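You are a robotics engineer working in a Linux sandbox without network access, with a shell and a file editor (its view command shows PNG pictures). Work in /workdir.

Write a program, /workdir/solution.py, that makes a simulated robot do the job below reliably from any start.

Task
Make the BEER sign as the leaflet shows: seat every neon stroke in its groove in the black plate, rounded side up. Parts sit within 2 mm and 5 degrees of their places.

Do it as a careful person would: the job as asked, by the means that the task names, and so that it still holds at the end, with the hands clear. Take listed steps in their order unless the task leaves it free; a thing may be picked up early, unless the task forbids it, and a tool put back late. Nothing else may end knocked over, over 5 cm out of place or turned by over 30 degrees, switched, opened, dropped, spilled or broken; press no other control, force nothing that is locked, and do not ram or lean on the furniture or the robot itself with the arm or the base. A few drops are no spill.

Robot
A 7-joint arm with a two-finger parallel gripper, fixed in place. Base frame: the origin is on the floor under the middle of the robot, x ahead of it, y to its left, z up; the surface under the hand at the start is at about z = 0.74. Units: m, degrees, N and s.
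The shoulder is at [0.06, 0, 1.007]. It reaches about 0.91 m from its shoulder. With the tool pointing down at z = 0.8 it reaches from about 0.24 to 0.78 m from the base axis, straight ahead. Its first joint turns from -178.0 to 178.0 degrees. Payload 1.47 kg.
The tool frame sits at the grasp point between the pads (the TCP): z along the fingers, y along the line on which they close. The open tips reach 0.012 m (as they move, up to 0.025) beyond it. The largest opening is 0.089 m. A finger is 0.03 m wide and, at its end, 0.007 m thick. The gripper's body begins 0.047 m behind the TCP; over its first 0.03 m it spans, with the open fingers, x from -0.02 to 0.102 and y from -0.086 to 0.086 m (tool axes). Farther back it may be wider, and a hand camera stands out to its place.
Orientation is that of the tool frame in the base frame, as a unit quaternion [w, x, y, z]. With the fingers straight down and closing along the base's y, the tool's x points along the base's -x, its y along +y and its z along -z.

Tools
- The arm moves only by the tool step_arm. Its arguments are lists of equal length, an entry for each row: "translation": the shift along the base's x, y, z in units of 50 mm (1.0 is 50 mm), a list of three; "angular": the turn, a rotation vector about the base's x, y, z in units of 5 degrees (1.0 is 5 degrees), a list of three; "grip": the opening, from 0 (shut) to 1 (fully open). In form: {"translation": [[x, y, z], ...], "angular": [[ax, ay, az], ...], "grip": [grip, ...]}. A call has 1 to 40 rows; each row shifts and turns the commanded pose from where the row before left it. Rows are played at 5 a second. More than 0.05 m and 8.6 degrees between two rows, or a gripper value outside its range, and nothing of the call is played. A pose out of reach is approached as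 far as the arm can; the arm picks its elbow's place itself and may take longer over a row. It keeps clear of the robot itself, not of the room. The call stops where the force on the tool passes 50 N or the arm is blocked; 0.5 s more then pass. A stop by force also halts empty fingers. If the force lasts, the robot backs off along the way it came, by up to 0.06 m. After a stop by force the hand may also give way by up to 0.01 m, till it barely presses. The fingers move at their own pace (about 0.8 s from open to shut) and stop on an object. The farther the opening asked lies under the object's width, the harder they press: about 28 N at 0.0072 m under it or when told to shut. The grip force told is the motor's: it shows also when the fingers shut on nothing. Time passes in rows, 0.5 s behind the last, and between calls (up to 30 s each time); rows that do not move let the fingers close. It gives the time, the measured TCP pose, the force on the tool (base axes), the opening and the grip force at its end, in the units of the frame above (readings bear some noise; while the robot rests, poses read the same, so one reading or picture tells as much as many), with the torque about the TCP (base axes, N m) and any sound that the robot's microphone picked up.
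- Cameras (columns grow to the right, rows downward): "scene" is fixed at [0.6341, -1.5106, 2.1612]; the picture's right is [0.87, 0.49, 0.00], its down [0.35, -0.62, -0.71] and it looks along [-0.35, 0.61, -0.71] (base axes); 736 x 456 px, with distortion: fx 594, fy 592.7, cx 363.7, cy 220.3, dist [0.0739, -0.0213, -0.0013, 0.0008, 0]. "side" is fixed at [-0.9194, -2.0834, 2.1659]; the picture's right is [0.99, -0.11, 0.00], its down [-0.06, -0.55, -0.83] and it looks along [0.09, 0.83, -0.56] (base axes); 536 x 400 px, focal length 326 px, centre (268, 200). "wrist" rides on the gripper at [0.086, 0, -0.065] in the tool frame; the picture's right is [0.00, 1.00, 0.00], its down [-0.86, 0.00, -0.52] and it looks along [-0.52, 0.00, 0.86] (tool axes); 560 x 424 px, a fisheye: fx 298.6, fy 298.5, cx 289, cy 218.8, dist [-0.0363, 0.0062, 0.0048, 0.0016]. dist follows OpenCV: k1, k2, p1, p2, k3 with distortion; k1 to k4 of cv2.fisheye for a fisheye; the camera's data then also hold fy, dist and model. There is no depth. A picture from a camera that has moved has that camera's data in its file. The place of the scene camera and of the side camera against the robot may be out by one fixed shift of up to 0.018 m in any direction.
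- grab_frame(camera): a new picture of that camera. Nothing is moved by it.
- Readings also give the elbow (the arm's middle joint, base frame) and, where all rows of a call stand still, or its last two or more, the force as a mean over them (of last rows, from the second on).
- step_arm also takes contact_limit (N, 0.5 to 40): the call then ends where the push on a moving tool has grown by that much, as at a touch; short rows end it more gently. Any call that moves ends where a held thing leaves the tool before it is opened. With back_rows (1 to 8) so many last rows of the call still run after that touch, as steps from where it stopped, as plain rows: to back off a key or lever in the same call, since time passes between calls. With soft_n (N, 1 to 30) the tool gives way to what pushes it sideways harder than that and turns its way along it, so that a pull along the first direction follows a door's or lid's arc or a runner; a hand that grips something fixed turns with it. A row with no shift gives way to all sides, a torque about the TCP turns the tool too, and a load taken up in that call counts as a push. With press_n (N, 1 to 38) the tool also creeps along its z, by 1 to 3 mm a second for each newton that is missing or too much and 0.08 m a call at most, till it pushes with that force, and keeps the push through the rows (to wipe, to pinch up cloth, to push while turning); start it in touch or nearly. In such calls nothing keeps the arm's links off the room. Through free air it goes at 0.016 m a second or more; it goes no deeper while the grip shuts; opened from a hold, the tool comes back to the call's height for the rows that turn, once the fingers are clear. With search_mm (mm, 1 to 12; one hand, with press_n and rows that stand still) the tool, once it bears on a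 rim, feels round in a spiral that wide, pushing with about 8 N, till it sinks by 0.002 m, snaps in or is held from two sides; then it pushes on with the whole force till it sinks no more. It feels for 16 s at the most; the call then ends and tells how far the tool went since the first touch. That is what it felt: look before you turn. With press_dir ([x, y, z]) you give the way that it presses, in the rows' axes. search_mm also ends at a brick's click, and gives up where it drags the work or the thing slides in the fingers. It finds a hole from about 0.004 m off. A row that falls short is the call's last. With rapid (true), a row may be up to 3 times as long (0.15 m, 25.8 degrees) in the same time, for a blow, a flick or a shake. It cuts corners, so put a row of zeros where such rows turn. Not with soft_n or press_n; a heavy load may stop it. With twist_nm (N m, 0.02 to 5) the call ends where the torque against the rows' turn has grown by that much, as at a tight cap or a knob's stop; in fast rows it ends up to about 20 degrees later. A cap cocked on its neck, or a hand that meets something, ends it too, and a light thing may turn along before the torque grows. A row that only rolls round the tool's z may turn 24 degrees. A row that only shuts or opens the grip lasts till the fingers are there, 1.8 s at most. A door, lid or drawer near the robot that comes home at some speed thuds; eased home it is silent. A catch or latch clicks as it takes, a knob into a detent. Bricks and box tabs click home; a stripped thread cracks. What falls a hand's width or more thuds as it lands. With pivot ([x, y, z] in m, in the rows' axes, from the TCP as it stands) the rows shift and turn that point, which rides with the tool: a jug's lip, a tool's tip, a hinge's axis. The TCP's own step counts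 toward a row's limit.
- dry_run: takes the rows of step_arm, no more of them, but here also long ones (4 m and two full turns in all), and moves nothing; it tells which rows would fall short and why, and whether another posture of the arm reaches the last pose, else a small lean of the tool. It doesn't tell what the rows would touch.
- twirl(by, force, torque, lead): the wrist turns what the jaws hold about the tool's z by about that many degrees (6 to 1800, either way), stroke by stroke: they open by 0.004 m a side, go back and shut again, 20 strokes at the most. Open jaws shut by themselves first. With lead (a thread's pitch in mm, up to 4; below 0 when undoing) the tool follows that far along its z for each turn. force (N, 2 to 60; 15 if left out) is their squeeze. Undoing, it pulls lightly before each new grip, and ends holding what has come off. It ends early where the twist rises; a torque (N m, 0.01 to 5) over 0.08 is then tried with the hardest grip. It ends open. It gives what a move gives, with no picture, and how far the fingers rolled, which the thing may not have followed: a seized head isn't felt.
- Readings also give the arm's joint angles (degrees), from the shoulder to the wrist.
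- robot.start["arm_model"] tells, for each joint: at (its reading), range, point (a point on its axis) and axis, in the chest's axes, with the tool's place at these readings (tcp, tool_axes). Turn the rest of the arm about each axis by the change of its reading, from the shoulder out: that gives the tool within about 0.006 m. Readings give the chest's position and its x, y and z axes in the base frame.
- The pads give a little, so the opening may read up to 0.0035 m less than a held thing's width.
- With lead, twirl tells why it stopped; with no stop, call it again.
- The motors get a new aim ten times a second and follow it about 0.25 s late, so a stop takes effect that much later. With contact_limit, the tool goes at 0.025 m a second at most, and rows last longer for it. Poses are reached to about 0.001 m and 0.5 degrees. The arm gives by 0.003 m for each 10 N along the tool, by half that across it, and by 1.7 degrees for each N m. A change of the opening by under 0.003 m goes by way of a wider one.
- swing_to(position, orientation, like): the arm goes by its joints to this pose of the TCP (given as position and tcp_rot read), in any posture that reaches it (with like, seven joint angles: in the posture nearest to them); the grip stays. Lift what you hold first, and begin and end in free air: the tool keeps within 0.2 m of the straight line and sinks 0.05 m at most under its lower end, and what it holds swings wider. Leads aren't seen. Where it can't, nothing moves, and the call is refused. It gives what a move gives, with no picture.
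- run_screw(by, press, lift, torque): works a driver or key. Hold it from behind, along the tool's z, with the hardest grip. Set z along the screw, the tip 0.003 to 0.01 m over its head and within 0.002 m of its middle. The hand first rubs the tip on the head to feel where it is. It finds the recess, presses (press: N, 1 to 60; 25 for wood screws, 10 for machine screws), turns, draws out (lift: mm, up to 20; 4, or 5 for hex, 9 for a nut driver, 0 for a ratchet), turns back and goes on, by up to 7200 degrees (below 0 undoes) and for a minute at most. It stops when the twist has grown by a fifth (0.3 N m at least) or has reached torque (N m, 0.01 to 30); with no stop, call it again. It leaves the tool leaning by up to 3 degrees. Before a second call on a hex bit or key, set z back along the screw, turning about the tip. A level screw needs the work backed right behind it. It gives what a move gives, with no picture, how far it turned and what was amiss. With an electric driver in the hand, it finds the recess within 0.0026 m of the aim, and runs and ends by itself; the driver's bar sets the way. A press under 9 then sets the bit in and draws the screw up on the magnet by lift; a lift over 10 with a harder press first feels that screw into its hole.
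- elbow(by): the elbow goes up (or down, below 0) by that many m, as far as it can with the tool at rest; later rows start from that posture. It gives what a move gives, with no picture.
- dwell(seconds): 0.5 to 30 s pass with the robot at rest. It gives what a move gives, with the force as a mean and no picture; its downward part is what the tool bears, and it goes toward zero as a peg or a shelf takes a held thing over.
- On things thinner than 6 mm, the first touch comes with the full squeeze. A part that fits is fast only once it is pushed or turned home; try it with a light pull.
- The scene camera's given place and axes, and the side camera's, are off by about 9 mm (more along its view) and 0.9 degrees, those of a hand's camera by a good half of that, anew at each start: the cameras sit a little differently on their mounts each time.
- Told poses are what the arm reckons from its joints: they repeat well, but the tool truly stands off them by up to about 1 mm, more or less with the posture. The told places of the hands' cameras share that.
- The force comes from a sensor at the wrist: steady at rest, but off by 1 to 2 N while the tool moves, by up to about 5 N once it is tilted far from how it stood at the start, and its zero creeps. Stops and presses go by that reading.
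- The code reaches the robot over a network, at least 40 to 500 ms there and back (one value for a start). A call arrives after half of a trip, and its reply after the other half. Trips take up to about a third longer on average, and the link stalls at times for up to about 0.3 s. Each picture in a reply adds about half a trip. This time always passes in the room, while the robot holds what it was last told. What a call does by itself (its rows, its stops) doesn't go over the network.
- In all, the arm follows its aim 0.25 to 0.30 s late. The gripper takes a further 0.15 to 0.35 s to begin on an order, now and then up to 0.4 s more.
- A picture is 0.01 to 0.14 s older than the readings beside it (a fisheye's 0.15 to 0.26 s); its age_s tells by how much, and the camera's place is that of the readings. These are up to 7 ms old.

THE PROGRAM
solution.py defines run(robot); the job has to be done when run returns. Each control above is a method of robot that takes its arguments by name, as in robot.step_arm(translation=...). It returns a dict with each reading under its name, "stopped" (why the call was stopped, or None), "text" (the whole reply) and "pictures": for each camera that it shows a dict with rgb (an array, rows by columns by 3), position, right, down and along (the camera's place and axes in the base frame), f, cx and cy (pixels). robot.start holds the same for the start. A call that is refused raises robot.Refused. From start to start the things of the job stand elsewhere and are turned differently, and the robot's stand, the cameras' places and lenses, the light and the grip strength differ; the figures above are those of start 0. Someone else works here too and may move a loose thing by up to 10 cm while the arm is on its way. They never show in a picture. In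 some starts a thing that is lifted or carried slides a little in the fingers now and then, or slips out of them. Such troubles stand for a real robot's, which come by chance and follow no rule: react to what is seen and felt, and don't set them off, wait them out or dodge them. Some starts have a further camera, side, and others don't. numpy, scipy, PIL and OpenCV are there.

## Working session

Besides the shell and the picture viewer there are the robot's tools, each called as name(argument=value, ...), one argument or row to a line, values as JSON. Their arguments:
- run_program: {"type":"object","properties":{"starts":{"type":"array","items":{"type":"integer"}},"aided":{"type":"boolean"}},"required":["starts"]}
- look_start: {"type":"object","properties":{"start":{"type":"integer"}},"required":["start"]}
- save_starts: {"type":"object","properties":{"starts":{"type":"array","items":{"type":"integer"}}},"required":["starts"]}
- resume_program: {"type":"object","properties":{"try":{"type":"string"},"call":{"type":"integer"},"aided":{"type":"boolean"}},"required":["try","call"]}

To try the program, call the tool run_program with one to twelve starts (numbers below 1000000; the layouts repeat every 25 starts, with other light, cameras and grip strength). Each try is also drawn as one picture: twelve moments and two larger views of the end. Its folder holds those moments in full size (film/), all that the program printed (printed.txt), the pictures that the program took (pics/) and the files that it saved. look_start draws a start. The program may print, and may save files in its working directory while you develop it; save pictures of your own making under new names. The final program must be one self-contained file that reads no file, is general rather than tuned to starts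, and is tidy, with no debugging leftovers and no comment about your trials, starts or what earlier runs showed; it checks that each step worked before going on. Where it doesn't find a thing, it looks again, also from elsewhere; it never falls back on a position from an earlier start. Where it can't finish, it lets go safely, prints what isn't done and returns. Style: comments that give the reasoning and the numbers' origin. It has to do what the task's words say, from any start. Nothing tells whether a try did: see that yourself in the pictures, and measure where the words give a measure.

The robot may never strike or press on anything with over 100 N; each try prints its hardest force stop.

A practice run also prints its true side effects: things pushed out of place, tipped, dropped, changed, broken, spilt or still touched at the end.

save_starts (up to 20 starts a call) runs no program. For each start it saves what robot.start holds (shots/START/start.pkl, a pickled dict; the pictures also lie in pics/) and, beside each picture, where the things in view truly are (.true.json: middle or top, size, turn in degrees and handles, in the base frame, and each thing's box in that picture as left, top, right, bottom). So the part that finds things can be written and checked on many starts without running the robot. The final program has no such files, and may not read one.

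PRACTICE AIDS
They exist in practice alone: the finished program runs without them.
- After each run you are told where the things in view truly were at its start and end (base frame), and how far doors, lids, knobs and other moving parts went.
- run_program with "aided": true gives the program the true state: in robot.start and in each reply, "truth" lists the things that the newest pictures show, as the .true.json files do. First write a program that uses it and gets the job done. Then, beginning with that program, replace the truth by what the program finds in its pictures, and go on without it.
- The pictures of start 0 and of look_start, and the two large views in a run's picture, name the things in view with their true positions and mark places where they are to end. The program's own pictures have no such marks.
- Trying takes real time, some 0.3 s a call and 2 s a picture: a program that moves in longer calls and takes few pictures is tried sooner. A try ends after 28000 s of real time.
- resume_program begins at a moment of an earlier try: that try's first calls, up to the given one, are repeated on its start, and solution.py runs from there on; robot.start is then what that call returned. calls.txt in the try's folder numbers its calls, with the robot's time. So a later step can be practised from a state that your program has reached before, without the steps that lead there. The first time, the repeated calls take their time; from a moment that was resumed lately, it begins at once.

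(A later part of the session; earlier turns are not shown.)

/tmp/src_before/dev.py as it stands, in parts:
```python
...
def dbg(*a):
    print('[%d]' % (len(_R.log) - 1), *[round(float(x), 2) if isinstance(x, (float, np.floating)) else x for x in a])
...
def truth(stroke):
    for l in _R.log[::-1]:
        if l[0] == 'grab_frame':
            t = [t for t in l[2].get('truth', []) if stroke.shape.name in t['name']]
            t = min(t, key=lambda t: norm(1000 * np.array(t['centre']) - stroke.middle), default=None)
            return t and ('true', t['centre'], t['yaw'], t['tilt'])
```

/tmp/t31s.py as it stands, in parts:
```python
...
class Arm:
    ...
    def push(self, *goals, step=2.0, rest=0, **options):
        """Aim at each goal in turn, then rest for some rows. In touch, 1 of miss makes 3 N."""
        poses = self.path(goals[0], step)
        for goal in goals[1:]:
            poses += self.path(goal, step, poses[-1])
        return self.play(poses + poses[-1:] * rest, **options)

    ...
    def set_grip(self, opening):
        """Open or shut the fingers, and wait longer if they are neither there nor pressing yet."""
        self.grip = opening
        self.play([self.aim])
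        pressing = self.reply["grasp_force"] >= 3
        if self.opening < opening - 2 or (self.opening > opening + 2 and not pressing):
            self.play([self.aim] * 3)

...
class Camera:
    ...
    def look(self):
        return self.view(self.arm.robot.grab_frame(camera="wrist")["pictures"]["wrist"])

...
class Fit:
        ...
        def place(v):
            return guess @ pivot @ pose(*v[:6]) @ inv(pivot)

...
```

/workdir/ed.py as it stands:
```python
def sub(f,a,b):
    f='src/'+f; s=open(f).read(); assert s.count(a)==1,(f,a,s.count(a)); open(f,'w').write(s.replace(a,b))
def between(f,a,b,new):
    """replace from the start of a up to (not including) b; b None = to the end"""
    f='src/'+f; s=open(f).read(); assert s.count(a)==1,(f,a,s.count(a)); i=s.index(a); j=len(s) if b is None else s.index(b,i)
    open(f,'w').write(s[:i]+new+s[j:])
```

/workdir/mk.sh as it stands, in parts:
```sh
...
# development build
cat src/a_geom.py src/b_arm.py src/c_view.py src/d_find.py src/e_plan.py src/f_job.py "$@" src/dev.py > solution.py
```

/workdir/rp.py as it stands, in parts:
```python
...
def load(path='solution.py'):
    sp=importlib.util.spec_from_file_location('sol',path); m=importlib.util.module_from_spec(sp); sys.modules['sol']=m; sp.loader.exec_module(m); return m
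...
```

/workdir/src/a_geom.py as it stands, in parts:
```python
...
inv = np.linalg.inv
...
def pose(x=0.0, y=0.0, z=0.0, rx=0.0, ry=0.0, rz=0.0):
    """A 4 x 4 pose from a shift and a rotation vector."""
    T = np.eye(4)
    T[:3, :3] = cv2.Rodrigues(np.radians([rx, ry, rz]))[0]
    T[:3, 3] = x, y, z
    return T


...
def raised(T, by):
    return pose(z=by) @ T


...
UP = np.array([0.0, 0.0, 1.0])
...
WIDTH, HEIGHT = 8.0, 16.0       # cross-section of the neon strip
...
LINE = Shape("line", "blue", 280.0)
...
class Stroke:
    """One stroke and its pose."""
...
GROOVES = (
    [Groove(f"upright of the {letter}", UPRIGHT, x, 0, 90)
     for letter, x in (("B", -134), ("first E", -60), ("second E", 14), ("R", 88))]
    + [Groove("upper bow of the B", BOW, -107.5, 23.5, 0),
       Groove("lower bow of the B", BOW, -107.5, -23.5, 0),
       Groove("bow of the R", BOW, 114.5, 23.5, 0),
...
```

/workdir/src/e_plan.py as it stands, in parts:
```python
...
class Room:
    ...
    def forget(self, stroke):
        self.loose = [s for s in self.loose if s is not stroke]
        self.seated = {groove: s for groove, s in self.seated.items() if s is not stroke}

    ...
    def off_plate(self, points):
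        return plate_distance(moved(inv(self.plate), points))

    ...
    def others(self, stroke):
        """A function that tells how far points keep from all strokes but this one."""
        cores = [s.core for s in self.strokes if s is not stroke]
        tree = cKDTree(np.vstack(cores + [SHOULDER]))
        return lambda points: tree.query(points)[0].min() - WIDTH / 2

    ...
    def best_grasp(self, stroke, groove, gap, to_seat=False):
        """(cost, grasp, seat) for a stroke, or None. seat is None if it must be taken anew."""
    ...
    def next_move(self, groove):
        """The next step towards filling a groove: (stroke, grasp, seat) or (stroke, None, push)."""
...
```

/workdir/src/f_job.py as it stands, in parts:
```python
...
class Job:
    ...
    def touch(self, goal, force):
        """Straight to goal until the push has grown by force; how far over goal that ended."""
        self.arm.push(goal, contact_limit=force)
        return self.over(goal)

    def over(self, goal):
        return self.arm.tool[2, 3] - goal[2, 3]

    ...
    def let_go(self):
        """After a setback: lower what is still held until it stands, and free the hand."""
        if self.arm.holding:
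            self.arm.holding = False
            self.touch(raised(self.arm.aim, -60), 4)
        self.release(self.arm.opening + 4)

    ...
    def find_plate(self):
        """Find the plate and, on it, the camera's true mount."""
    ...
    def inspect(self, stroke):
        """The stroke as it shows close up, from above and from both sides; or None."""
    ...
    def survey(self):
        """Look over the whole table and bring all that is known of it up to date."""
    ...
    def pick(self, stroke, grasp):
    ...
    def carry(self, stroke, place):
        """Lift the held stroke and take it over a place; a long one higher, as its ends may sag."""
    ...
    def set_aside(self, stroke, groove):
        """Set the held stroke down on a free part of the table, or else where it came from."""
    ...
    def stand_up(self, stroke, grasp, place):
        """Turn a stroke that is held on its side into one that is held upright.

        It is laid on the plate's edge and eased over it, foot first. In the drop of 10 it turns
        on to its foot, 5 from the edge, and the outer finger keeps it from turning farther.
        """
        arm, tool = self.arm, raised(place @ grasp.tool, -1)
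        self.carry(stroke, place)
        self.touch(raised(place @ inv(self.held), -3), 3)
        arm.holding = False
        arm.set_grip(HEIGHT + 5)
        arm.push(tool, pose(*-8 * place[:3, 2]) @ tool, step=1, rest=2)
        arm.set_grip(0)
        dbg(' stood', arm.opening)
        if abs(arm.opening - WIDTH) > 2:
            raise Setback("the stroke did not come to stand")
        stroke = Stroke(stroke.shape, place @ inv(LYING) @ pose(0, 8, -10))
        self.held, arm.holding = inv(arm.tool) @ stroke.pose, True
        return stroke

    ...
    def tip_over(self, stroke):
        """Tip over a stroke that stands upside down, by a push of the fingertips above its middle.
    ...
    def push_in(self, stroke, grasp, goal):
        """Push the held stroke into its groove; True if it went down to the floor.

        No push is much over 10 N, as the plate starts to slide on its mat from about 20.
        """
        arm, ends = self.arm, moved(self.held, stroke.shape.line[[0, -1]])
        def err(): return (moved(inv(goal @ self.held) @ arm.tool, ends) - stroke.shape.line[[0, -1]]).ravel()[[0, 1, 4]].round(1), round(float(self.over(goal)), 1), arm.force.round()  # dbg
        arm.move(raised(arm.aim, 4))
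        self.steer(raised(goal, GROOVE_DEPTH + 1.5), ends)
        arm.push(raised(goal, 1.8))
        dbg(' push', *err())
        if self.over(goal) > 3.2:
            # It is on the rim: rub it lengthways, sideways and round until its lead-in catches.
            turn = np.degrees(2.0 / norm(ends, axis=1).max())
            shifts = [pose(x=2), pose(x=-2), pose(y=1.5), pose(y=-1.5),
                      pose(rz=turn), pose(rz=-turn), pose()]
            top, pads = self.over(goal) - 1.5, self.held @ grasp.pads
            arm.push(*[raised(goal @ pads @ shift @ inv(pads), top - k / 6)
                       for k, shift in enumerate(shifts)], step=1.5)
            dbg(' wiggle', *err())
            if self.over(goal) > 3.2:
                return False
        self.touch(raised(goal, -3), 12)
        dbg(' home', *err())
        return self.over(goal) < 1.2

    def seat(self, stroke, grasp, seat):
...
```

run_program(
  starts=[105,106,107,108,109,110,113,111,114,103],
)

```text
start 105: the program ran to its end; ended at 1062 s after 544 calls; force stops 0; side effects: none; picture: runs/032_start105/film.png
truly, at the start (base frame, m): white neon upright middle [0.341, 0.342, 0.748], turned 78.0 degrees; white neon upright middle [0.374, 0.538, 0.748], turned -157.0 degrees; white neon upright middle [0.647, 0.341, 0.748], turned 100.0 degrees; white neon upright middle [0.593, 0.503, 0.748], turned -62.0 degrees; white neon bow middle [0.454, 0.323, 0.748], turned -106.0 degrees; white neon bow middle [0.568, 0.322, 0.748], turned 58.0 degrees; white neon bow middle [0.373, -0.222, 0.748], turned -53.0 degrees; short white neon bar middle [0.307, -0.189, 0.748], turned 90.0 degrees; short white neon bar middle [0.284, -0.281, 0.748], turned 134.0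 degrees; short white neon bar middle [0.277, -0.201, 0.748], turned 72.0 degrees; short white neon bar middle [0.321, -0.341, 0.748], turned 148.0 degrees; short white neon bar middle [0.494, -0.215, 0.748], turned -139.0 degrees; short white neon bar middle [0.603, -0.241, 0.748], turned -103.0 degrees; white neon leg middle [0.451, -0.344, 0.748], turned 66.0 degrees; long blue neon line middle [0.51, 0.266, 0.748], turned 0.0 degrees; long blue neon line middle [0.652, -0.307, 0.748], turned -96.0 degrees
truly, at the end (base frame, m): white neon upright middle [0.461, 0.164, 0.755], turned 0.0 degrees; white neon upright middle [0.46, 0.09, 0.755], turned -180.0 degrees; white neon upright middle [0.461, 0.016, 0.755], turned 0.0 degrees; white neon upright middle [0.461, -0.058, 0.755], turned 0.0 degrees; white neon bow middle [0.484, -0.085, 0.755], turned -91.0 degrees; white neon bow middle [0.437, 0.137, 0.755], turned -90.0 degrees; white neon bow middle [0.484, 0.136, 0.755], turned -90.0 degrees; short white neon bar middle [0.419, 0.064, 0.755], turned -90.0 degrees; short white neon bar middle [0.502, 0.063, 0.755], turned -90.0 degrees; short white neon bar middle [0.501, -0.011, 0.755], turned 90.0 degrees; short white neon bar middle [0.46, 0.063, 0.755], turned -90.0 degrees; short white neon bar middle [0.461, -0.011, 0.755], turned 90.0 degrees; short white neon bar middle [0.42, -0.011, 0.755], turned -90.0 degrees; white neon leg middle [0.435, -0.089, 0.755], turned -146.0 degrees; long blue neon line middle [0.529, 0.03, 0.755], turned 90.0 degrees; long blue neon line middle [0.392, 0.03, 0.755], turned 90.0 degrees

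start 106: the program ran to its end; ended at 1526 s after 940 calls; force stops 0; side effects: none; picture: runs/032_start106/film.png
truly, at the start (base frame, m): white neon upright middle [0.199, 0.698, 0.748], turned 149.0 degrees; white neon upright middle [0.23, 0.601, 0.748], turned -49.0 degrees; white neon upright middle [0.056, 0.669, 0.748], turned 36.0 degrees; white neon upright middle [0.335, 0.601, 0.748], turned 42.0 degrees; white neon bow middle [0.132, 0.619, 0.748], turned 46.0 degrees; white neon bow middle [0.331, 0.697, 0.748], turned -86.0 degrees; white neon bow middle [0.84, 0.228, 0.748], turned 49.0 degrees; short white neon bar middle [0.66, 0.095, 0.748], turned -129.0 degrees; short white neon bar middle [0.689, -0.126, 0.748], turned -2.0 degrees; short white neon bar middle [0.489, 0.094, 0.748], turned 173.0 degrees; short white neon bar middle [0.56, 0.0, 0.748], turned -41.0 degrees; short white neon bar middle [0.798, 0.308, 0.748], turned -23.0 degrees; short white neon bar middle [0.546, 0.068, 0.748], turned 113.0 degrees; white neon leg middle [0.757, 0.218, 0.748], turned 13.0 degrees; long blue neon line middle [0.539, 0.496, 0.748], turned -49.0 degrees; long blue neon line middle [0.629, 0.244, 0.748], turned 50.0 degrees
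truly, at the end (base frame, m): white neon upright middle [0.508, 0.285, 0.755], turned 45.0 degrees; white neon upright middle [0.456, 0.337, 0.755], turned -135.0 degrees; white neon upright middle [0.404, 0.39, 0.755], turned 45.0 degrees; white neon upright middle [0.351, 0.442, 0.755], turned 45.0 degrees; white neon bow middle [0.387, 0.438, 0.755], turned -45.0 degrees; white neon bow middle [0.544, 0.281, 0.755], turned -45.0 degrees; white neon bow middle [0.354, 0.405, 0.755], turned -45.0 degrees; short white neon bar middle [0.504, 0.347, 0.755], turned 135.0 degrees; short white neon bar middle [0.475, 0.318, 0.755], turned 135.0 degrees; short white neon bar middle [0.422, 0.371, 0.755], turned -45.0 degrees; short white neon bar middle [0.394, 0.341, 0.755], turned 135.0 degrees; short white neon bar middle [0.446, 0.289, 0.755], turned -45.0 degrees; short white neon bar middle [0.451, 0.399, 0.755], turned -45.0 degrees; white neon leg middle [0.512, 0.245, 0.755], turned 79.0 degrees; long blue neon line middle [0.397, 0.298, 0.755], turned -45.0 degrees; long blue neon line middle [0.495, 0.396, 0.755], turned -45.0 degrees

start 107: the program ran to its end; ended at 1305 s after 818 calls; force stops 0; side effects: none; picture: runs/032_start107/film.png
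truly, at the start (base frame, m): white neon upright middle [0.174, 0.63, 0.748], turned -161.0 degrees; white neon upright middle [0.296, 0.673, 0.748], turned -139.0 degrees; white neon upright middle [0.221, 0.577, 0.748], turned 8.0 degrees; white neon upright middle [0.102, 0.535, 0.748], turned -36.0 degrees; white neon bow middle [0.392, 0.754, 0.748], turned 43.0 degrees; white neon bow middle [0.254, 0.783, 0.748], turned 78.0 degrees; white neon bow middle [0.734, 0.326, 0.748], turned 94.0 degrees; short white neon bar middle [0.578, 0.208, 0.748], turned 108.0 degrees; short white neon bar middle [0.554, 0.126, 0.748], turned 175.0 degrees; short white neon bar middle [0.795, 0.117, 0.748], turned 143.0 degrees; short white neon bar middle [0.743, 0.237, 0.748], turned -20.0 degrees; short white neon bar middle [0.639, 0.199, 0.748], turned 80.0 degrees; short white neon bar middle [0.682, 0.248, 0.748], turned -56.0 degrees; white neon leg middle [0.594, 0.007, 0.748], turned -20.0 degrees; long blue neon line middle [0.275, 0.53, 0.748], turned 41.0 degrees; long blue neon line middle [0.566, 0.247, 0.748], turned 45.0 degrees
truly, at the end (base frame, m): white neon upright middle [0.421, 0.372, 0.755], turned -135.0 degrees; white neon upright middle [0.316, 0.477, 0.755], turned -135.0 degrees; white neon upright middle [0.472, 0.32, 0.755], turned 45.0 degrees; white neon upright middle [0.368, 0.424, 0.755], turned -135.0 degrees; white neon bow middle [0.508, 0.317, 0.755], turned -45.0 degrees; white neon bow middle [0.352, 0.474, 0.755], turned -45.0 degrees; white neon bow middle [0.319, 0.44, 0.755], turned -45.0 degrees; short white neon bar middle [0.468, 0.382, 0.755], turned -45.0 degrees; short white neon bar middle [0.416, 0.435, 0.755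], turned -45.0 degrees; short white neon bar middle [0.41, 0.325, 0.755], turned 135.0 degrees; short white neon bar middle [0.439, 0.354, 0.755], turned 135.0 degrees; short white neon bar middle [0.387, 0.406, 0.755], turned 135.0 degrees; short white neon bar middle [0.358, 0.377, 0.755], turned 135.0 degrees; white neon leg middle [0.477, 0.281, 0.755], turned 79.0 degrees; long blue neon line middle [0.362, 0.333, 0.755], turned 135.0 degrees; long blue neon line middle [0.459, 0.431, 0.755], turned 135.0 degrees

start 108: the program ran to its end; ended at 943 s after 510 calls; force stops 0; side effects: none; picture: runs/032_start108/film.png
truly, at the start (base frame, m): white neon upright middle [0.349, 0.281, 0.748], turned -25.0 degrees; white neon upright middle [0.395, 0.401, 0.748], turned -41.0 degrees; white neon upright middle [0.454, 0.309, 0.748], turned -87.0 degrees; white neon upright middle [0.66, 0.178, 0.748], turned -80.0 degrees; white neon bow middle [0.541, 0.298, 0.748], turned -46.0 degrees; white neon bow middle [0.646, 0.347, 0.748], turned -155.0 degrees; white neon bow middle [0.482, -0.233, 0.748], turned -3.0 degrees; short white neon bar middle [0.305, -0.196, 0.748], turned -167.0 degrees; short white neon bar middle [0.381, -0.26, 0.748], turned 8.0 degrees; short white neon bar middle [0.312, -0.309, 0.748], turned -110.0 degrees; short white neon bar middle [0.286, -0.074, 0.748], turned 131.0 degrees; short white neon bar middle [0.464, -0.175, 0.748], turned -52.0 degrees; short white neon bar middle [0.735, -0.271, 0.748], turned 0.0 degrees; white neon leg middle [0.573, -0.277, 0.748], turned -175.0 degrees; long blue neon line middle [0.434, 0.235, 0.748], turned 0.0 degrees; long blue neon line middle [0.513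, -0.489, 0.748], turned 179.0 degrees
truly, at the end (base frame, m): white neon upright middle [0.461, 0.091, 0.755], turned 0.0 degrees; white neon upright middle [0.46, -0.058, 0.755], turned -180.0 degrees; white neon upright middle [0.461, 0.165, 0.755], turned -180.0 degrees; white neon upright middle [0.461, 0.016, 0.755], turned 180.0 degrees; white neon bow middle [0.484, -0.086, 0.755], turned -90.0 degrees; white neon bow middle [0.484, 0.137, 0.755], turned -90.0 degrees; white neon bow middle [0.437, 0.136, 0.755], turned -90.0 degrees; short white neon bar middle [0.501, -0.011, 0.755], turned 90.0 degrees; short white neon bar middle [0.42, 0.064, 0.755], turned 90.0 degrees; short white neon bar middle [0.461, -0.01, 0.755], turned -90.0 degrees; short white neon bar middle [0.46, 0.064, 0.755], turned -90.0 degrees; short white neon bar middle [0.501, 0.063, 0.755], turned 90.0 degrees; short white neon bar middle [0.42, -0.011, 0.755], turned 90.0 degrees; white neon leg middle [0.436, -0.089, 0.755], turned -146.0 degrees; long blue neon line middle [0.53, 0.03, 0.755], turned 90.0 degrees; long blue neon line middle [0.391, 0.03, 0.755], turned -90.0 degrees

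start 109: the program ran to its end; ended at 1392 s after 806 calls; force stops 0; side effects: none; picture: runs/032_start109/film.png
truly, at the start (base frame, m): white neon upright middle [0.406, 0.409, 0.748], turned -134.0 degrees; white neon upright middle [0.328, 0.466, 0.748], turned 112.0 degrees; white neon upright middle [0.427, 0.514, 0.748], turned -87.0 degrees; white neon upright middle [0.373, 0.617, 0.748], turned 177.0 degrees; white neon bow middle [0.569, 0.528, 0.748], turned 150.0 degrees; white neon bow middle [0.52, 0.396, 0.748], turned 36.0 degrees; white neon bow middle [0.256, -0.171, 0.748], turned -157.0 degrees; short white neon bar middle [0.645, -0.117, 0.748], turned 121.0 degrees; short white neon bar middle [0.72, -0.118, 0.748], turned -16.0 degrees; short white neon bar middle [0.359, -0.36, 0.748], turned 27.0 degrees; short white neon bar middle [0.223, -0.099, 0.748], turned 98.0 degrees; short white neon bar middle [0.464, -0.142, 0.748], turned -39.0 degrees; short white neon bar middle [0.518, -0.377, 0.748], turned -124.0 degrees; white neon leg middle [0.279, -0.346, 0.748], turned -125.0 degrees; long blue neon line middle [0.597, 0.099, 0.748], turned -86.0 degrees; long blue neon line middle [0.425, -0.075, 0.748], turned 0.0 degrees
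truly, at the end (base frame, m): white neon upright middle [0.41, 0.264, 0.755], turned 180.0 degrees; white neon upright middle [0.41, 0.116, 0.755], turned 0.0 degrees; white neon upright middle [0.41, 0.19, 0.755], turned -180.0 degrees; white neon upright middle [0.411, 0.043, 0.755], turned -180.0 degrees; white neon bow middle [0.434, 0.015, 0.755], turned -90.0 degrees; white neon bow middle [0.434, 0.237, 0.755], turned -90.0 degrees; white neon bow middle [0.387, 0.237, 0.755], turned -90.0 degrees; short white neon bar middle [0.41, 0.163, 0.755], turned -90.0 degrees; short white neon bar middle [0.369, 0.09, 0.755], turned 90.0 degrees; short white neon bar middle [0.369, 0.163, 0.755], turned 90.0 degrees; short white neon bar middle [0.41, 0.09, 0.755], turned -90.0 degrees; short white neon bar middle [0.451, 0.163, 0.755], turned 90.0 degrees; short white neon bar middle [0.451, 0.09, 0.755], turned 90.0 degrees; white neon leg middle [0.386, 0.011, 0.755], turned 34.0 degrees; long blue neon line middle [0.341, 0.13, 0.755], turned 90.0 degrees; long blue neon line middle [0.479, 0.13, 0.755], turned 90.0 degrees

start 110: the program ran to its end; ended at 818 s after 537 calls; force stops 0; side effects: none; picture: runs/032_start110/film.png
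truly, at the start (base frame, m): white neon upright middle [0.091, 0.414, 0.748], turned -46.0 degrees; white neon upright middle [0.456, 0.529, 0.748], turned 148.0 degrees; white neon upright middle [0.117, 0.469, 0.748], turned -48.0 degrees; white neon upright middle [0.238, 0.698, 0.748], turned 10.0 degrees; white neon bow middle [0.193, 0.615, 0.748], turned -120.0 degrees; white neon bow middle [0.094, 0.575, 0.748], turned -53.0 degrees; white neon bow middle [0.593, 0.129, 0.748], turned 149.0 degrees; short white neon bar middle [0.849, 0.106, 0.748], turned 20.0 degrees; short white neon bar middle [0.531, 0.012, 0.748], turned 112.0 degrees; short white neon bar middle [0.614, 0.379, 0.748], turned 153.0 degrees; short white neon bar middle [0.368, 0.111, 0.748], turned -7.0 degrees; short white neon bar middle [0.679, 0.154, 0.748], turned 48.0 degrees; short white neon bar middle [0.746, 0.256, 0.748], turned -42.0 degrees; white neon leg middle [0.674, 0.214, 0.748], turned 89.0 degrees; long blue neon line middle [0.276, 0.467, 0.748], turned 45.0 degrees; long blue neon line middle [0.566, 0.192, 0.748], turned 45.0 degrees
truly, at the end (base frame, m): white neon upright middle [0.368, 0.354, 0.755], turned -135.0 degrees; white neon upright middle [0.421, 0.301, 0.755], turned -135.0 degrees; white neon upright middle [0.316, 0.406, 0.755], turned -135.0 degrees; white neon upright middle [0.473, 0.249, 0.755], turned 45.0 degrees; white neon bow middle [0.351, 0.403, 0.755], turned -45.0 degrees; white neon bow middle [0.509, 0.246, 0.755], turned -45.0 degrees; white neon bow middle [0.319, 0.37, 0.755], turned -46.0 degrees; short white neon bar middle [0.41, 0.253, 0.755], turned -45.0 degrees; short white neon bar middle [0.358, 0.306, 0.755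], turned -45.0 degrees; short white neon bar middle [0.468, 0.311, 0.755], turned -45.0 degrees; short white neon bar middle [0.416, 0.364, 0.755], turned 135.0 degrees; short white neon bar middle [0.387, 0.335, 0.755], turned 135.0 degrees; short white neon bar middle [0.439, 0.282, 0.755], turned 135.0 degrees; white neon leg middle [0.477, 0.21, 0.755], turned 79.0 degrees; long blue neon line middle [0.459, 0.36, 0.755], turned -45.0 degrees; long blue neon line middle [0.362, 0.262, 0.755], turned -45.0 degrees

start 113: the program ran to its end; ended at 1057 s after 565 calls; force stops 0; side effects: none; picture: runs/032_start113/film.png
truly, at the start (base frame, m): white neon upright middle [0.065, 0.579, 0.748], turned -175.0 degrees; white neon upright middle [0.056, 0.486, 0.748], turned 35.0 degrees; white neon upright middle [0.179, 0.554, 0.748], turned -31.0 degrees; white neon upright middle [-0.007, 0.609, 0.748], turned -151.0 degrees; white neon bow middle [0.23, 0.603, 0.748], turned -10.0 degrees; white neon bow middle [0.267, 0.682, 0.748], turned 75.0 degrees; white neon bow middle [0.55, 0.12, 0.748], turned 169.0 degrees; short white neon bar middle [0.716, 0.153, 0.748], turned 147.0 degrees; short white neon bar middle [0.615, 0.177, 0.748], turned 171.0 degrees; short white neon bar middle [0.602, 0.058, 0.748], turned -159.0 degrees; short white neon bar middle [0.566, 0.015, 0.748], turned -171.0 degrees; short white neon bar middle [0.439, 0.083, 0.748], turned 104.0 degrees; short white neon bar middle [0.728, 0.228, 0.748], turned 38.0 degrees; white neon leg middle [0.487, 0.038, 0.748], turned 136.0 degrees; long blue neon line middle [0.24, 0.502, 0.748], turned 45.0 degrees; long blue neon line middle [0.541, 0.225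, 0.748], turned 45.0 degrees
truly, at the end (base frame, m): white neon upright middle [0.438, 0.285, 0.755], turned -135.0 degrees; white neon upright middle [0.385, 0.337, 0.755], turned -135.0 degrees; white neon upright middle [0.281, 0.442, 0.755], turned -135.0 degrees; white neon upright middle [0.333, 0.39, 0.755], turned -135.0 degrees; white neon bow middle [0.283, 0.405, 0.755], turned -45.0 degrees; white neon bow middle [0.317, 0.439, 0.755], turned -45.0 degrees; white neon bow middle [0.473, 0.282, 0.755], turned -45.0 degrees; short white neon bar middle [0.404, 0.317, 0.755], turned 135.0 degrees; short white neon bar middle [0.433, 0.347, 0.755], turned 135.0 degrees; short white neon bar middle [0.351, 0.371, 0.755], turned -45.0 degrees; short white neon bar middle [0.38, 0.4, 0.755], turned -45.0 degrees; short white neon bar middle [0.375, 0.289, 0.755], turned 135.0 degrees; short white neon bar middle [0.323, 0.341, 0.755], turned 135.0 degrees; white neon leg middle [0.442, 0.245, 0.755], turned -101.0 degrees; long blue neon line middle [0.326, 0.298, 0.755], turned 135.0 degrees; long blue neon line middle [0.424, 0.396, 0.755], turned 135.0 degrees

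start 111: the program ran to its end; ended at 943 s after 503 calls; force stops 0; side effects: none; picture: runs/032_start111/film.png
truly, at the start (base frame, m): white neon upright middle [0.233, 0.414, 0.748], turned 11.0 degrees; white neon upright middle [0.062, 0.628, 0.748], turned -135.0 degrees; white neon upright middle [0.14, 0.381, 0.748], turned -62.0 degrees; white neon upright middle [0.078, 0.595, 0.748], turned -142.0 degrees; white neon bow middle [0.301, 0.689, 0.748], turned 105.0 degrees; white neon bow middle [0.353, 0.562, 0.748], turned 170.0 degrees; white neon bow middle [0.756, 0.21, 0.748], turned 30.0 degrees; short white neon bar middle [0.676, -0.033, 0.748], turned -46.0 degrees; short white neon bar middle [0.554, 0.127, 0.748], turned -143.0 degrees; short white neon bar middle [0.682, 0.103, 0.748], turned 8.0 degrees; short white neon bar middle [0.711, 0.164, 0.748], turned -154.0 degrees; short white neon bar middle [0.615, 0.022, 0.748], turned 53.0 degrees; short white neon bar middle [0.771, 0.069, 0.748], turned 91.0 degrees; white neon leg middle [0.613, -0.095, 0.748], turned -49.0 degrees; long blue neon line middle [0.317, 0.423, 0.748], turned 46.0 degrees; long blue neon line middle [0.601, 0.141, 0.748], turned 45.0 degrees
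truly, at the end (base frame, m): white neon upright middle [0.509, 0.214, 0.755], turned 45.0 degrees; white neon upright middle [0.403, 0.318, 0.755], turned -135.0 degrees; white neon upright middle [0.351, 0.371, 0.755], turned -135.0 degrees; white neon upright middle [0.456, 0.266, 0.755], turned -135.0 degrees; white neon bow middle [0.544, 0.21, 0.755], turned -45.0 degrees; white neon bow middle [0.387, 0.367, 0.755], turned -45.0 degrees; white neon bow middle [0.354, 0.334, 0.755], turned -45.0 degrees; short white neon bar middle [0.393, 0.27, 0.755], turned -45.0 degrees; short white neon bar middle [0.446, 0.218, 0.755], turned -45.0 degrees; short white neon bar middle [0.451, 0.328, 0.755], turned -45.0 degrees; short white neon bar middle [0.423, 0.299, 0.755], turned 135.0 degrees; short white neon bar middle [0.504, 0.276, 0.755], turned -45.0 degrees; short white neon bar middle [0.474, 0.247, 0.755], turned -45.0 degrees; white neon leg middle [0.512, 0.175, 0.755], turned 79.0 degrees; long blue neon line middle [0.494, 0.325, 0.755], turned -45.0 degrees; long blue neon line middle [0.397, 0.227, 0.755], turned -45.0 degrees

start 114: the program ran to its end; ended at 827 s after 505 calls; force stops 0; side effects: none; picture: runs/032_start114/film.png
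truly, at the start (base frame, m): white neon upright middle [0.38, 0.258, 0.748], turned 26.0 degrees; white neon upright middle [0.608, 0.403, 0.748], turned -17.0 degrees; white neon upright middle [0.454, 0.227, 0.748], turned -76.0 degrees; white neon upright middle [0.51, 0.216, 0.748], turned 104.0 degrees; white neon bow middle [0.357, 0.185, 0.748], turned -123.0 degrees; white neon bow middle [0.581, 0.267, 0.748], turned 173.0 degrees; white neon bow middle [0.677, -0.344, 0.748], turned -112.0 degrees; short white neon bar middle [0.545, -0.347, 0.748], turned -98.0 degrees; short white neon bar middle [0.314, -0.478, 0.748], turned -118.0 degrees; short white neon bar middle [0.421, -0.383, 0.748], turned -75.0 degrees; short white neon bar middle [0.345, -0.319, 0.748], turned -132.0 degrees; short white neon bar middle [0.278, -0.311, 0.748], turned 132.0 degrees; short white neon bar middle [0.364, -0.37, 0.748], turned 18.0 degrees; white neon leg middle [0.503, -0.389, 0.748], turned -175.0 degrees; long blue neon line middle [0.412, 0.123, 0.748], turned 0.0 degrees; long blue neon line middle [0.502, -0.276, 0.748], turned 2.0 degrees
truly, at the end (base frame, m): white neon upright middle [0.46, 0.065, 0.755], turned 0.0 degrees; white neon upright middle [0.461, -0.01, 0.755], turned 0.0 degrees; white neon upright middle [0.461, -0.084, 0.755], turned -180.0 degrees; white neon upright middle [0.461, -0.158, 0.755], turned 0.0 degrees; white neon bow middle [0.483, 0.037, 0.755], turned -90.0 degrees; white neon bow middle [0.484, -0.185, 0.755], turned -90.0 degrees; white neon bow middle [0.437, 0.037, 0.755], turned -90.0 degrees; short white neon bar middle [0.501, -0.11, 0.755], turned -90.0 degrees; short white neon bar middle [0.42, -0.036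, 0.755], turned -90.0 degrees; short white neon bar middle [0.461, -0.037, 0.755], turned -90.0 degrees; short white neon bar middle [0.42, -0.111, 0.755], turned -90.0 degrees; short white neon bar middle [0.501, -0.037, 0.755], turned 90.0 degrees; short white neon bar middle [0.46, -0.111, 0.755], turned -90.0 degrees; white neon leg middle [0.436, -0.189, 0.755], turned -146.0 degrees; long blue neon line middle [0.529, -0.07, 0.755], turned -90.0 degrees; long blue neon line middle [0.391, -0.07, 0.755], turned -90.0 degrees

start 103: the program ran to its end; ended at 821 s after 526 calls; force stops 0; side effects: none; picture: runs/032_start103/film.png
truly, at the start (base frame, m): white neon upright middle [0.34, 0.231, 0.748], turned -172.0 degrees; white neon upright middle [0.412, 0.29, 0.748], turned -97.0 degrees; white neon upright middle [0.479, 0.257, 0.748], turned -99.0 degrees; white neon upright middle [0.681, 0.262, 0.748], turned 25.0 degrees; white neon bow middle [0.541, 0.238, 0.748], turned 159.0 degrees; white neon bow middle [0.403, 0.379, 0.748], turned 125.0 degrees; white neon bow middle [0.565, -0.372, 0.748], turned 26.0 degrees; short white neon bar middle [0.357, -0.303, 0.748], turned -36.0 degrees; short white neon bar middle [0.35, -0.241, 0.748], turned 51.0 degrees; short white neon bar middle [0.452, -0.413, 0.748], turned -30.0 degrees; short white neon bar middle [0.278, -0.106, 0.748], turned 155.0 degrees; short white neon bar middle [0.58, -0.265, 0.748], turned -102.0 degrees; short white neon bar middle [0.421, -0.231, 0.748], turned 101.0 degrees; white neon leg middle [0.473, -0.23, 0.748], turned -80.0 degrees; long blue neon line middle [0.472, 0.182, 0.748], turned -3.0 degrees; long blue neon line middle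 [0.269, -0.294, 0.748], turned 86.0 degrees
truly, at the end (base frame, m): white neon upright middle [0.461, 0.04, 0.755], turned 180.0 degrees; white neon upright middle [0.461, -0.034, 0.755], turned 180.0 degrees; white neon upright middle [0.46, -0.108, 0.755], turned -180.0 degrees; white neon upright middle [0.46, 0.114, 0.755], turned 0.0 degrees; white neon bow middle [0.484, 0.087, 0.755], turned -90.0 degrees; white neon bow middle [0.484, -0.136, 0.755], turned -89.0 degrees; white neon bow middle [0.436, 0.086, 0.755], turned -90.0 degrees; short white neon bar middle [0.461, 0.013, 0.755], turned 90.0 degrees; short white neon bar middle [0.42, -0.061, 0.755], turned -90.0 degrees; short white neon bar middle [0.42, 0.013, 0.755], turned 90.0 degrees; short white neon bar middle [0.501, 0.013, 0.755], turned -90.0 degrees; short white neon bar middle [0.461, -0.061, 0.755], turned -90.0 degrees; short white neon bar middle [0.501, -0.061, 0.755], turned 90.0 degrees; white neon leg middle [0.435, -0.139, 0.755], turned 34.0 degrees; long blue neon line middle [0.529, -0.02, 0.755], turned -90.0 degrees; long blue neon line middle [0.392, -0.02, 0.755], turned 90.0 degrees
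```

```bash
cd /workdir; for s in 105 106 107 108 109 110 113 111 114 103; do echo == $s; ./odd 032_start$s | grep -v 'wiggle\|cal \|wound\|missing \[\]\|stopped in row'; grep -v '^$' runs/032_start$s/printed.txt | tail -1; done
```

```text
== 105
[484] SETBACK the stroke slipped out of the fingers
All 18 strokes are seated.
== 106
[227] SETBACK the stroke slipped out of the fingers
[377] SETBACK the stroke slipped out of the fingers
[420] SETBACK the stroke slipped out of the fingers
[659] SETBACK the stroke did not go in
[766] SETBACK the stroke slipped out of the fingers
[881] SETBACK the stroke slipped out of the fingers
All 18 strokes are seated.
== 107
[459] SETBACK the stroke slipped out of the fingers
[523] SETBACK the stroke is not where it was put
[587] SETBACK the stroke is not where it was put
[635] SETBACK the stroke is not where it was put
[683] SETBACK the stroke is not where it was put
All 18 strokes are seated.
== 108
All 18 strokes are seated.
== 109
[49] survey 11 missing ['bar']
[372] SETBACK the stroke is not where it was
[524] SETBACK the stroke slipped out of the fingers
[561] SETBACK the stroke slipped out of the fingers
[615] SETBACK the stroke slipped out of the fingers
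[727] !! plate moved [-2.53 -0.55 -0.02 0.01 0 0]
[742] press [5.02]
[742] SETBACK the stroke is not down in its groove
[746] !! plate moved [2.26 0.89 -0.18 0 -0.01 -0]
All 18 strokes are seated.
== 110
[426] !! plate moved [1.08 -0.88 1.44 -0.08 -0.04 -0.37]
[430] !! plate moved [-1.16 1.11 -0.14 -0.01 0 0.22]
All 18 strokes are seated.
== 113
[45] SETBACK the stroke is not where it was
All 18 strokes are seated.
== 111
All 18 strokes are seated.
== 114
All 18 strokes are seated.
== 103
All 18 strokes are seated.
```

```bash
cd /workdir && F='leaflet\|\] plate\|wound\|survey\|stopped in'; echo 106; for r in "218 227" "370 378" "408 421" "635 660" "758 767" "872 882"; do ./lg 032_start106 $r | grep -v "$F" | cut -c1-150; echo; done; echo 107; ./lg 032_start107 450 740 | grep -v "$F\|found\|look" | cut -c1-150
```

```text
106
[220] press [-0.45]
[220] bow of the R takes bow at [-327 165 8] cost 11.6 lean [16 1] w 43.0
[222] look [-1.62 1.31 -0.73] 0.9 1.0
[225] grip 42.9 43.0 [-1 -0.5 0.77 -0.06 -0.25 0.03]
[227] SETBACK the stroke slipped out of the fingers

[370] press [-0.25]
[370] top bar of the first E takes bar at [507 -163 8] cost 0.0 lean [0 0] w 8.0
[372] look [0.55 1.24 -1.63] 0.95 0.77
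[375] grip 8.0 8.0 [0.44 -0.6 -0.27 -0.26 -0.18 -0.17]
[377] SETBACK the stroke slipped out of the fingers

[409] look [-0.11 0 0] 1.0 1.0
[412] grip 15.6 16.0 [0.09 -0.27 -0.13 -0.22 -0.07 0.11]
[418] stood 6.8
[420] SETBACK the stroke slipped out of the fingers

[638] rest 0.02 2.2 [-0.1 0.02 -0.01] 0.93 0.88 plate [0.14 0.22 0.02 -0.01] 0.94
[642] push [0 0.1 0.1] 2.0 [0 0 -0]
[643] home [0.2 0.2 0.2] 2.0 [0 0 0]
[648] rest 0.21 2.4 [0.01 0.02 0.01] 0.93 0.88 plate [0.14 0.18 0.02 -0] 0.95
[652] push [-0.5 -0.2 -0.1] 2.0 [0 0 -1]
[653] home [-0.5 -0.3 -0.3] 1.9 [0 0 0]
[656] aside [247.61 128 8]
[659] SETBACK the stroke did not go in

[760] press [-0.03]
[760] lower blue line takes line at [-39 171 8] cost 0.0 lean [0 0] w 8.0
[762] look [0.34 -0.67 -0.21] 1.0 1.0
[765] grip 8.0 8.0 [-0.5 0.42 -0.49 0.08 0.41 -0.02]
[766] SETBACK the stroke slipped out of the fingers

[872] aside [222.85 8 8]
[875] lower orange arc takes arc at [223 8 8] cost 0.53 lean [0 -0] w 8.8
[877] look [-0.83 0.75 0.19] 0.89 1.0
[880] grip 9.1 8.8 [-0.27 -0.32 0.39 0.11 0.13 0.11]
[881] SETBACK the stroke slipped out of the fingers

107
[452] press [-0.53]
[452] lower blue line takes line at [-201 9 8] cost 0.0 lean [0 0] w 8.0
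[457] grip 8.0 8.0 [0.05 -0.07 -0.48 0.03 -0.01 -0.13]
[459] SETBACK the stroke slipped out of the fingers
[489] inspect line [(0.76, 90), (0.75, 90), (0.74, 90), (0.73, 90), (0.72, 90), (0.7, -80)]
[489] at [282.18 469.52 756.89] lying axis [-0.41 -0.91 -0] 0.94 0.95 None
[489] lower blue line takes line at [-152 -28 16] cost 10.0 lean [0 -0] w 16.0
[494] grip 15.6 16.0 [-0.59 0.39 0.22 -0.06 0.06 0.02]
[496] aside [-222.86 -16 4]
[505] inspect line [(0.55, -90), (0.54, 90), (0.37, 0), (0.18, 0)]
[505] at [240.73 529.71 744.33] lying axis [-0.81 -0.58 0] 0.68 0.94 None
[505] lower blue line takes line at [-224 -15 4] cost 1.5 lean [0 0] w 16.0
[510] grip 15.6 16.0 [-0.52 -0.44 0.02 0.14 -0.07 -0.3]
[516] stood 7.2
[518] aside [198.08 8.01 8]
[523] SETBACK the stroke is not where it was put
[553] inspect line [(0.61, 90), (0.51, -90), (0.5, -90), (0.39, 0), (0.32, 0)]
[553] at [550.73 253.14 744.33] lying axis [-0.72 -0.7 -0] 0.83 0.9 None
[553] lower blue line takes line at [191 8 4] cost 10.0 lean [0 -0] w 16.0
[558] grip 15.6 16.0 [0.78 -0.66 -0.19 -0.07 0.47 -0.08]
[560] aside [198.09 8 4]
[569] inspect line [(0.63, -90), (0.6, 90), (0.4, 0), (0.39, 0), (0.33, 0)]
[569] at [555.57 248.11 744.33] lying axis [-0.72 -0.7 0] 0.89 0.94 None
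[569] lower blue line takes line at [198 8 4] cost 1.5 lean [0 0] w 16.0
[574] grip 15.6 16.0 [0.6 -0.11 0.02 0.09 -0.21 -0.02]
[580] stood 7.2
[582] aside [198.08 8.01 8]
[587] SETBACK the stroke is not where it was put
[617] inspect line [(0.66, 90), (0.54, -90), (0.39, 0), (0.29, 0)]
[617] at [553.12 253.08 744.33] lying axis [-0.71 -0.71 0] 0.86 0.91 None
[617] lower blue line takes line at [192 10 4] cost 1.5 lean [0 0] w 16.0
[622] grip 15.6 16.0 [0.08 0.21 0.32 -0.11 -0.04 0.32]
[628] stood 7.2
[630] aside [198.08 8.01 8]
[635] SETBACK the stroke is not where it was put
[665] inspect line [(0.63, 90), (0.52, -90), (0.51, -90), (0.39, 0), (0.25, 0)]
[665] at [551.2 251.97 744.33] lying axis [-0.71 -0.7 0] 0.83 0.94 None
[665] lower blue line takes line at [192 8 4] cost 1.5 lean [0 0] w 16.0
[670] grip 15.6 16.0 [0.06 0.14 0.22 0 0 -0.23]
[676] stood 7.2
[678] aside [198.08 8.01 8]
[683] SETBACK the stroke is not where it was put
[713] inspect line [(0.67, 90), (0.52, -90), (0.39, 0), (0.3, 0), (0.17, 0), (0.08, -90)]
[713] at [551.37 252.92 744.33] lying axis [-0.71 -0.71 -0] 0.86 0.92 None
[713] lower blue line takes line at [191 9 4] cost 1.5 lean [0 -0] w 16.0
[718] grip 15.6 16.0 [0.47 0.14 0.62 0.11 0.05 0.22]
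[724] stood 7.6
[726] aside [198.08 8.01 8]
[736] feel line -0.15 -2.8 6.8
[738] lower blue line takes line at [198 8 8] cost 0.0 lean [0 -0] w 8.0
```

```bash
cd /workdir && ./lg 032_start106 625 660 | cut -c1-260; python3 -c "
import pickle
L=pickle.load(open('runs/032_start106/rec.pkl','rb'))
for i in [642,643,644,653]:
    n,k,r=L[i]; print(i,len(k['grip']),k.get('contact_limit'),r['t'],r['stopped'],r['position'],r['ft_force'],r['joint angles'])
L=pickle.load(open('runs/032_start107/rec.pkl','rb'))
for i in list(range(574,588))+list(range(722,732)):
    n,k,r=L[i]
    if n=='step_arm': print(i,len(k['grip']),round(k['grip'][-1]*88.7,1),r['grip_width'],r['grasp_force'],r['position'],r['ft_force'])
"
```

```text
[628] rest -0.6 4.6 [0.32 0 -0.01] 0.93 0.88 plate [0.18 0.47 0.11 0] 0.95
[632] push [-0.1 0.3 0.2] 1.6 [0 -1 1]
[633] home [0 0.4 0.3] 1.6 [-1 0 0]
[638] rest 0.02 2.2 [-0.1 0.02 -0.01] 0.93 0.88 plate [0.14 0.22 0.02 -0.01] 0.94
[642] push [0 0.1 0.1] 2.0 [0 0 -0]
[643] home [0.2 0.2 0.2] 2.0 [0 0 0]
[648] rest 0.21 2.4 [0.01 0.02 0.01] 0.93 0.88 plate [0.14 0.18 0.02 -0] 0.95
[652] push [-0.5 -0.2 -0.1] 2.0 [0 0 -1]
[653] home [-0.5 -0.3 -0.3] 1.9 [0 0 0]
[656] aside [247.61 128 8]
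[659] SETBACK the stroke did not go in
642 3 None 1030.7 None [0.4524, 0.2818, 0.7772] [0.0, 0.2, -0.3] [2.3, 24.4, 33.4, 124.6, -21.9, 36.9, -83.9]
643 3 12 1032.2 stopped in row 3: the force on the tool changed by as much as was asked; the commanded pose now lies on the row's line, as far along as the tool got [0.4522, 0.2818, 0.7772] [-0.3, 0.3, 0.2] [2.2, 24.4, 33.5, 124.7, -21.8, 36.8, -84.0]
644 2 None 1033.2 None [0.4525, 0.2812, 0.7884] [-0.1, -0.1, -0.5] [1.3, 22.8, 34.5, 124.7, -20.3, 38.1, -85.1]
653 3 12 1042.8 stopped in row 3: the force on the tool changed by as much as was asked; the commanded pose now lies on the row's line, as far along as the tool got [0.453, 0.2816, 0.7771] [-0.5, 0.1, 0.0] [2.2, 24.5, 33.4, 124.6, -21.8, 36.8, -84.0]
574 1 0.0 0.0156 28.1 [0.5732, 0.2655, 0.7672] [-0.4, 0.3, -0.7]
575 4 0.0 0.0156 27.4 [0.5729, 0.2655, 0.8034] [-0.6, 0.5, -0.9]
576 5 0.0 0.0156 28.2 [0.5398, 0.2894, 0.8036] [-0.6, 0.1, -1.0]
577 14 0.0 0.0156 27.9 [0.5398, 0.2895, 0.7789] [-0.2, 0.3, -0.8]
578 1 21.0 0.0205 0.0 [0.5403, 0.2888, 0.779] [1.2, -0.9, -0.5]
579 12 21.0 0.0209 0.1 [0.5441, 0.2823, 0.7781] [-0.3, 0.6, -0.6]
580 1 0.0 0.0072 28.0 [0.5441, 0.2824, 0.7783] [-0.5, 0.4, 0.0]
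581 4 0.0 0.0072 27.5 [0.5441, 0.2825, 0.8128] [-0.7, 0.3, -1.3]
582 4 0.0 0.0072 27.5 [0.5729, 0.2651, 0.8125] [-0.7, 0.3, -0.8]
583 22 0.0 0.0072 28.2 [0.5735, 0.2656, 0.7763] [-0.3, 0.6, 0.4]
584 1 16.0 0.0163 0.1 [0.5735, 0.2656, 0.7763] [-0.5, 0.3, -0.7]
585 3 16.0 0.0163 0.1 [0.573, 0.2656, 0.799] [-0.4, 0.4, -0.7]
586 3 0.0 0.0 20.5 [0.555, 0.2469, 0.7976] [-0.2, 0.3, -0.6]
587 12 0.0 0.0 20.4 [0.5551, 0.2466, 0.7734] [-0.4, 0.4, -0.7]
722 1 21.0 0.0205 0.0 [0.5398, 0.2891, 0.779] [1.5, -1.1, 0.4]
723 12 21.0 0.0209 0.1 [0.5439, 0.2824, 0.7777] [-0.3, 0.7, -0.6]
724 1 0.0 0.0076 27.9 [0.544, 0.2821, 0.7779] [-0.3, 0.5, -0.5]
725 4 0.0 0.0076 27.8 [0.5442, 0.2822, 0.8125] [-0.2, 0.5, -0.9]
726 4 0.0 0.0076 28.0 [0.5732, 0.2636, 0.8121] [-0.2, 0.5, -0.9]
727 22 0.0 0.0076 28.0 [0.5731, 0.2642, 0.7758] [-0.3, 0.6, -0.1]
728 1 17.0 0.0175 0.0 [0.5731, 0.2648, 0.7759] [-0.2, 0.7, -0.8]
729 3 17.0 0.0175 0.0 [0.5728, 0.2644, 0.798] [0.0, 0.6, -0.4]
730 3 0.0 0.0 22.7 [0.5552, 0.2475, 0.7981] [0.0, 0.5, -0.4]
731 12 0.0 0.0 22.3 [0.5555, 0.2473, 0.7801] [0.0, 0.4, -0.3]
```

```bash
cd /workdir && cat runs/03[12]_*/printed.txt runs/018*/printed.txt | grep ' home' | sed 's/.*\] \([-0-9.]*\) \[/\1 [/' | awk '$1>0.7' | tr '\n' ';'; echo; ./lg 032_start106 660 730 | grep 'takes\|push\|home\|press' | head -8; ./lg 032_start109 715 747 | cut -c1-150;  ./lg 032_start110 420 440 | cut -c1-150
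cat > /tmp/e.py <<'E'
from ed import *
sub('f_job.py','''        self.touch(raised(goal, -3), 12)
        dbg(' home', *err())
        return self.over(goal) < 1.2
''','''        # Where the push reaches its limit, the hand then gives way by about 2.
        unstopped = arm.push(raised(goal, -3), contact_limit=12)
        dbg(' home', *err())
        return self.over(goal) < (1.2 if unstopped else 2.8)
''')
between('f_job.py','''        It is laid on the plate's edge and eased''','''        arm.set_grip(0)
        dbg(' stood''','''        It is laid on the plate's edge and eased over it, foot first. In the drop of 10 it turns on
        to its foot, 5 to 10 from the edge, and the outer finger keeps it from turning farther. Just
        its round top then stands over the plate, so the tips go right down to that to pinch it.
        """
        arm, tool = self.arm, raised(place @ grasp.tool, -1)
        self.carry(stroke, place)
        self.touch(raised(place @ inv(self.held), -3), 3)
        arm.holding = False
        arm.set_grip(HEIGHT + 5)
        beyond = pose(*-10.5 * place[:3, 2]) @ tool
        arm.push(tool, beyond, raised(beyond, -1.5), step=1, rest=2)
        peek(self, stroke)  # dbg
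''')
E
PYTHONPATH=. python3 /tmp/e.py
cat >> src/dev.py <<'E'
def peek(job, stroke):
    if 'truth' in _R.start:
        job.camera.look(); s = Stroke(stroke.shape, pose(*job.arm.tool[:3, 3] - 25 * UP)); t = truth(s)
        dbg(' peek', t and (job.room.off_plate(1000 * np.array(t[1])), t[1][2], t[3]))
E
cat > x_line.py <<'E'
def _work(self):
    self.find_plate(); room, arm = self.room, self.arm; self.survey()
    for groove, n in ((GROOVES[14], 3), (GROOVES[9], 2), (GROOVES[0], 2)):
        stroke, grasp, seat = room.next_move(groove); room.forget(stroke)
        try:
            if stroke.shape is not LINE: self.pick(stroke, grasp); stroke = self.set_aside(stroke, groove)
            for _ in range(n):
                stroke = self.inspect(self.tip_over(stroke))
                for _ in range(3):
                    _, grasp, seat = room.best_grasp(stroke, groove, room.others(stroke)); self.pick(stroke, grasp)
                    if seat is not None: break
                    stroke = self.inspect(self.set_aside(stroke, groove))
                stroke = self.stand_up(stroke, grasp, seat); peek(self, stroke)
                stroke = self.set_aside(stroke, groove); peek(self, stroke)
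            room.loose.append(stroke)
        except Setback as e:
            dbg('SETBACK', e); self.let_go(); self.survey()
Job.work = _work
E
./mk.sh x_line.py; grep -n -A8 "dbg(' stood" src/f_job.py
```

```text
1.2 [-3.  0.  8.];1.6 [-1.  0.  0.];2.0 [-0.  0.  0.];1.9 [-0.  0.  0.];1.2 [-3. -3.  8.];0.8 [-0. -0.  1.];1.5 [-3. -2.  8.];1.0 [-2. -3.  8.];0.9 [-3. -3.  8.];
[689] bottom bar of the second E takes bar at [247 128 8] cost 0.0 lean [0 0] w 8.0
[706] bottom bar of the second E takes bar at [248 128 8] cost 0.0 lean [0 -0] w 8.0
[723] push [-0.1 -0.2 -0.1] 1.8 [0 0 -0]
[724] home [0.4 0.3 0.4] 0.2 [-2 -1 6]
[730] press [-0.12]
[730] upper blue line takes line at [202 57 8] cost 0.0 lean [0 0] w 8.0
[715] press [-0.22]
[715] lower orange arc takes arc at [-469 74 8] cost 0.53 lean [0 -0] w 8.8
[717] look [2.36 -0.01 0.42] 0.71 0.86
[720] grip 8.9 8.8 [-0.5 -0.28 -1.12 -0.27 -0.27 -0.13]
[723] hand [0.17 0.75 -0.03 0.11] 0.86 1.0 plate 0.76
[727] rest 2.65 3.5 [-0.44 -0.43 0.22] 0.96 1.0 plate [-2.53 -0.55 -0.02 0] 0.47
[727] !! plate moved [-2.53 -0.55 -0.02 0.01 0 0]
[731] push [0.2 -0.4 -0.6] 4.0 [-1 -1 6]
[732] wiggle [-0.8 0.3 -0.4] 1.2 [1 0 1]
[733] home [-0.8 0.5 -0.4] 0.3 [-2 -2 10]
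[739] press [0.07]
[742] press [5.02]
[742] SETBACK the stroke is not down in its groove
[746] plate 0.59 [2.26 0.89 -0.18 0 -0.01 -0]
[746] !! plate moved [2.26 0.89 -0.18 0 -0.01 -0]
[420] look [0.85 -0.06 -0.09] 1.0 1.0
[423] grip 8.0 8.0 [-0.2 0.33 0.38 -0.04 0.15 0.14]
[426] hand [-0.27 -0.18 0.06 0.14] 1.0 1.0 plate 0.82
[426] !! plate moved [1.08 -0.88 1.44 -0.08 -0.04 -0.37]
[430] rest 0.08 2.3 [0.04 0.08 -0.06] 1.0 1.0 plate [-1.16 1.11 -0.14 0.22] 0.82
[430] !! plate moved [-1.16 1.11 -0.14 -0.01 0 0.22]
[433] push [0 -0.2 -0] 1.4 [0 0 -1]
[434] home [-0.3 -0.1 0.1] 0.2 [-2 -2 5]
[440] press [-0.38]
270:        dbg(' stood', arm.opening)
271-        if abs(arm.opening - WIDTH) > 2:
272-            raise Setback("the stroke did not come to stand")
273-        stroke = Stroke(stroke.shape, place @ inv(LYING) @ pose(0, 8, -10))
274-        self.held, arm.holding = inv(arm.tool) @ stroke.pose, True
275-        return stroke
276-
277-    def nudge(self, start, end):
278-        """Bring the shut fingers down to start and push on to end."""
```

```bash
cd /workdir && sed -i 's/@ inv(LYING) @ pose(0, 8, -10))/@ inv(LYING) @ pose(0, 10.5, -10))/' src/f_job.py && ./mk.sh x_line.py && python3 show.py 032_start109 2 1.4 - 723 727
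```

```text
(no output)
```

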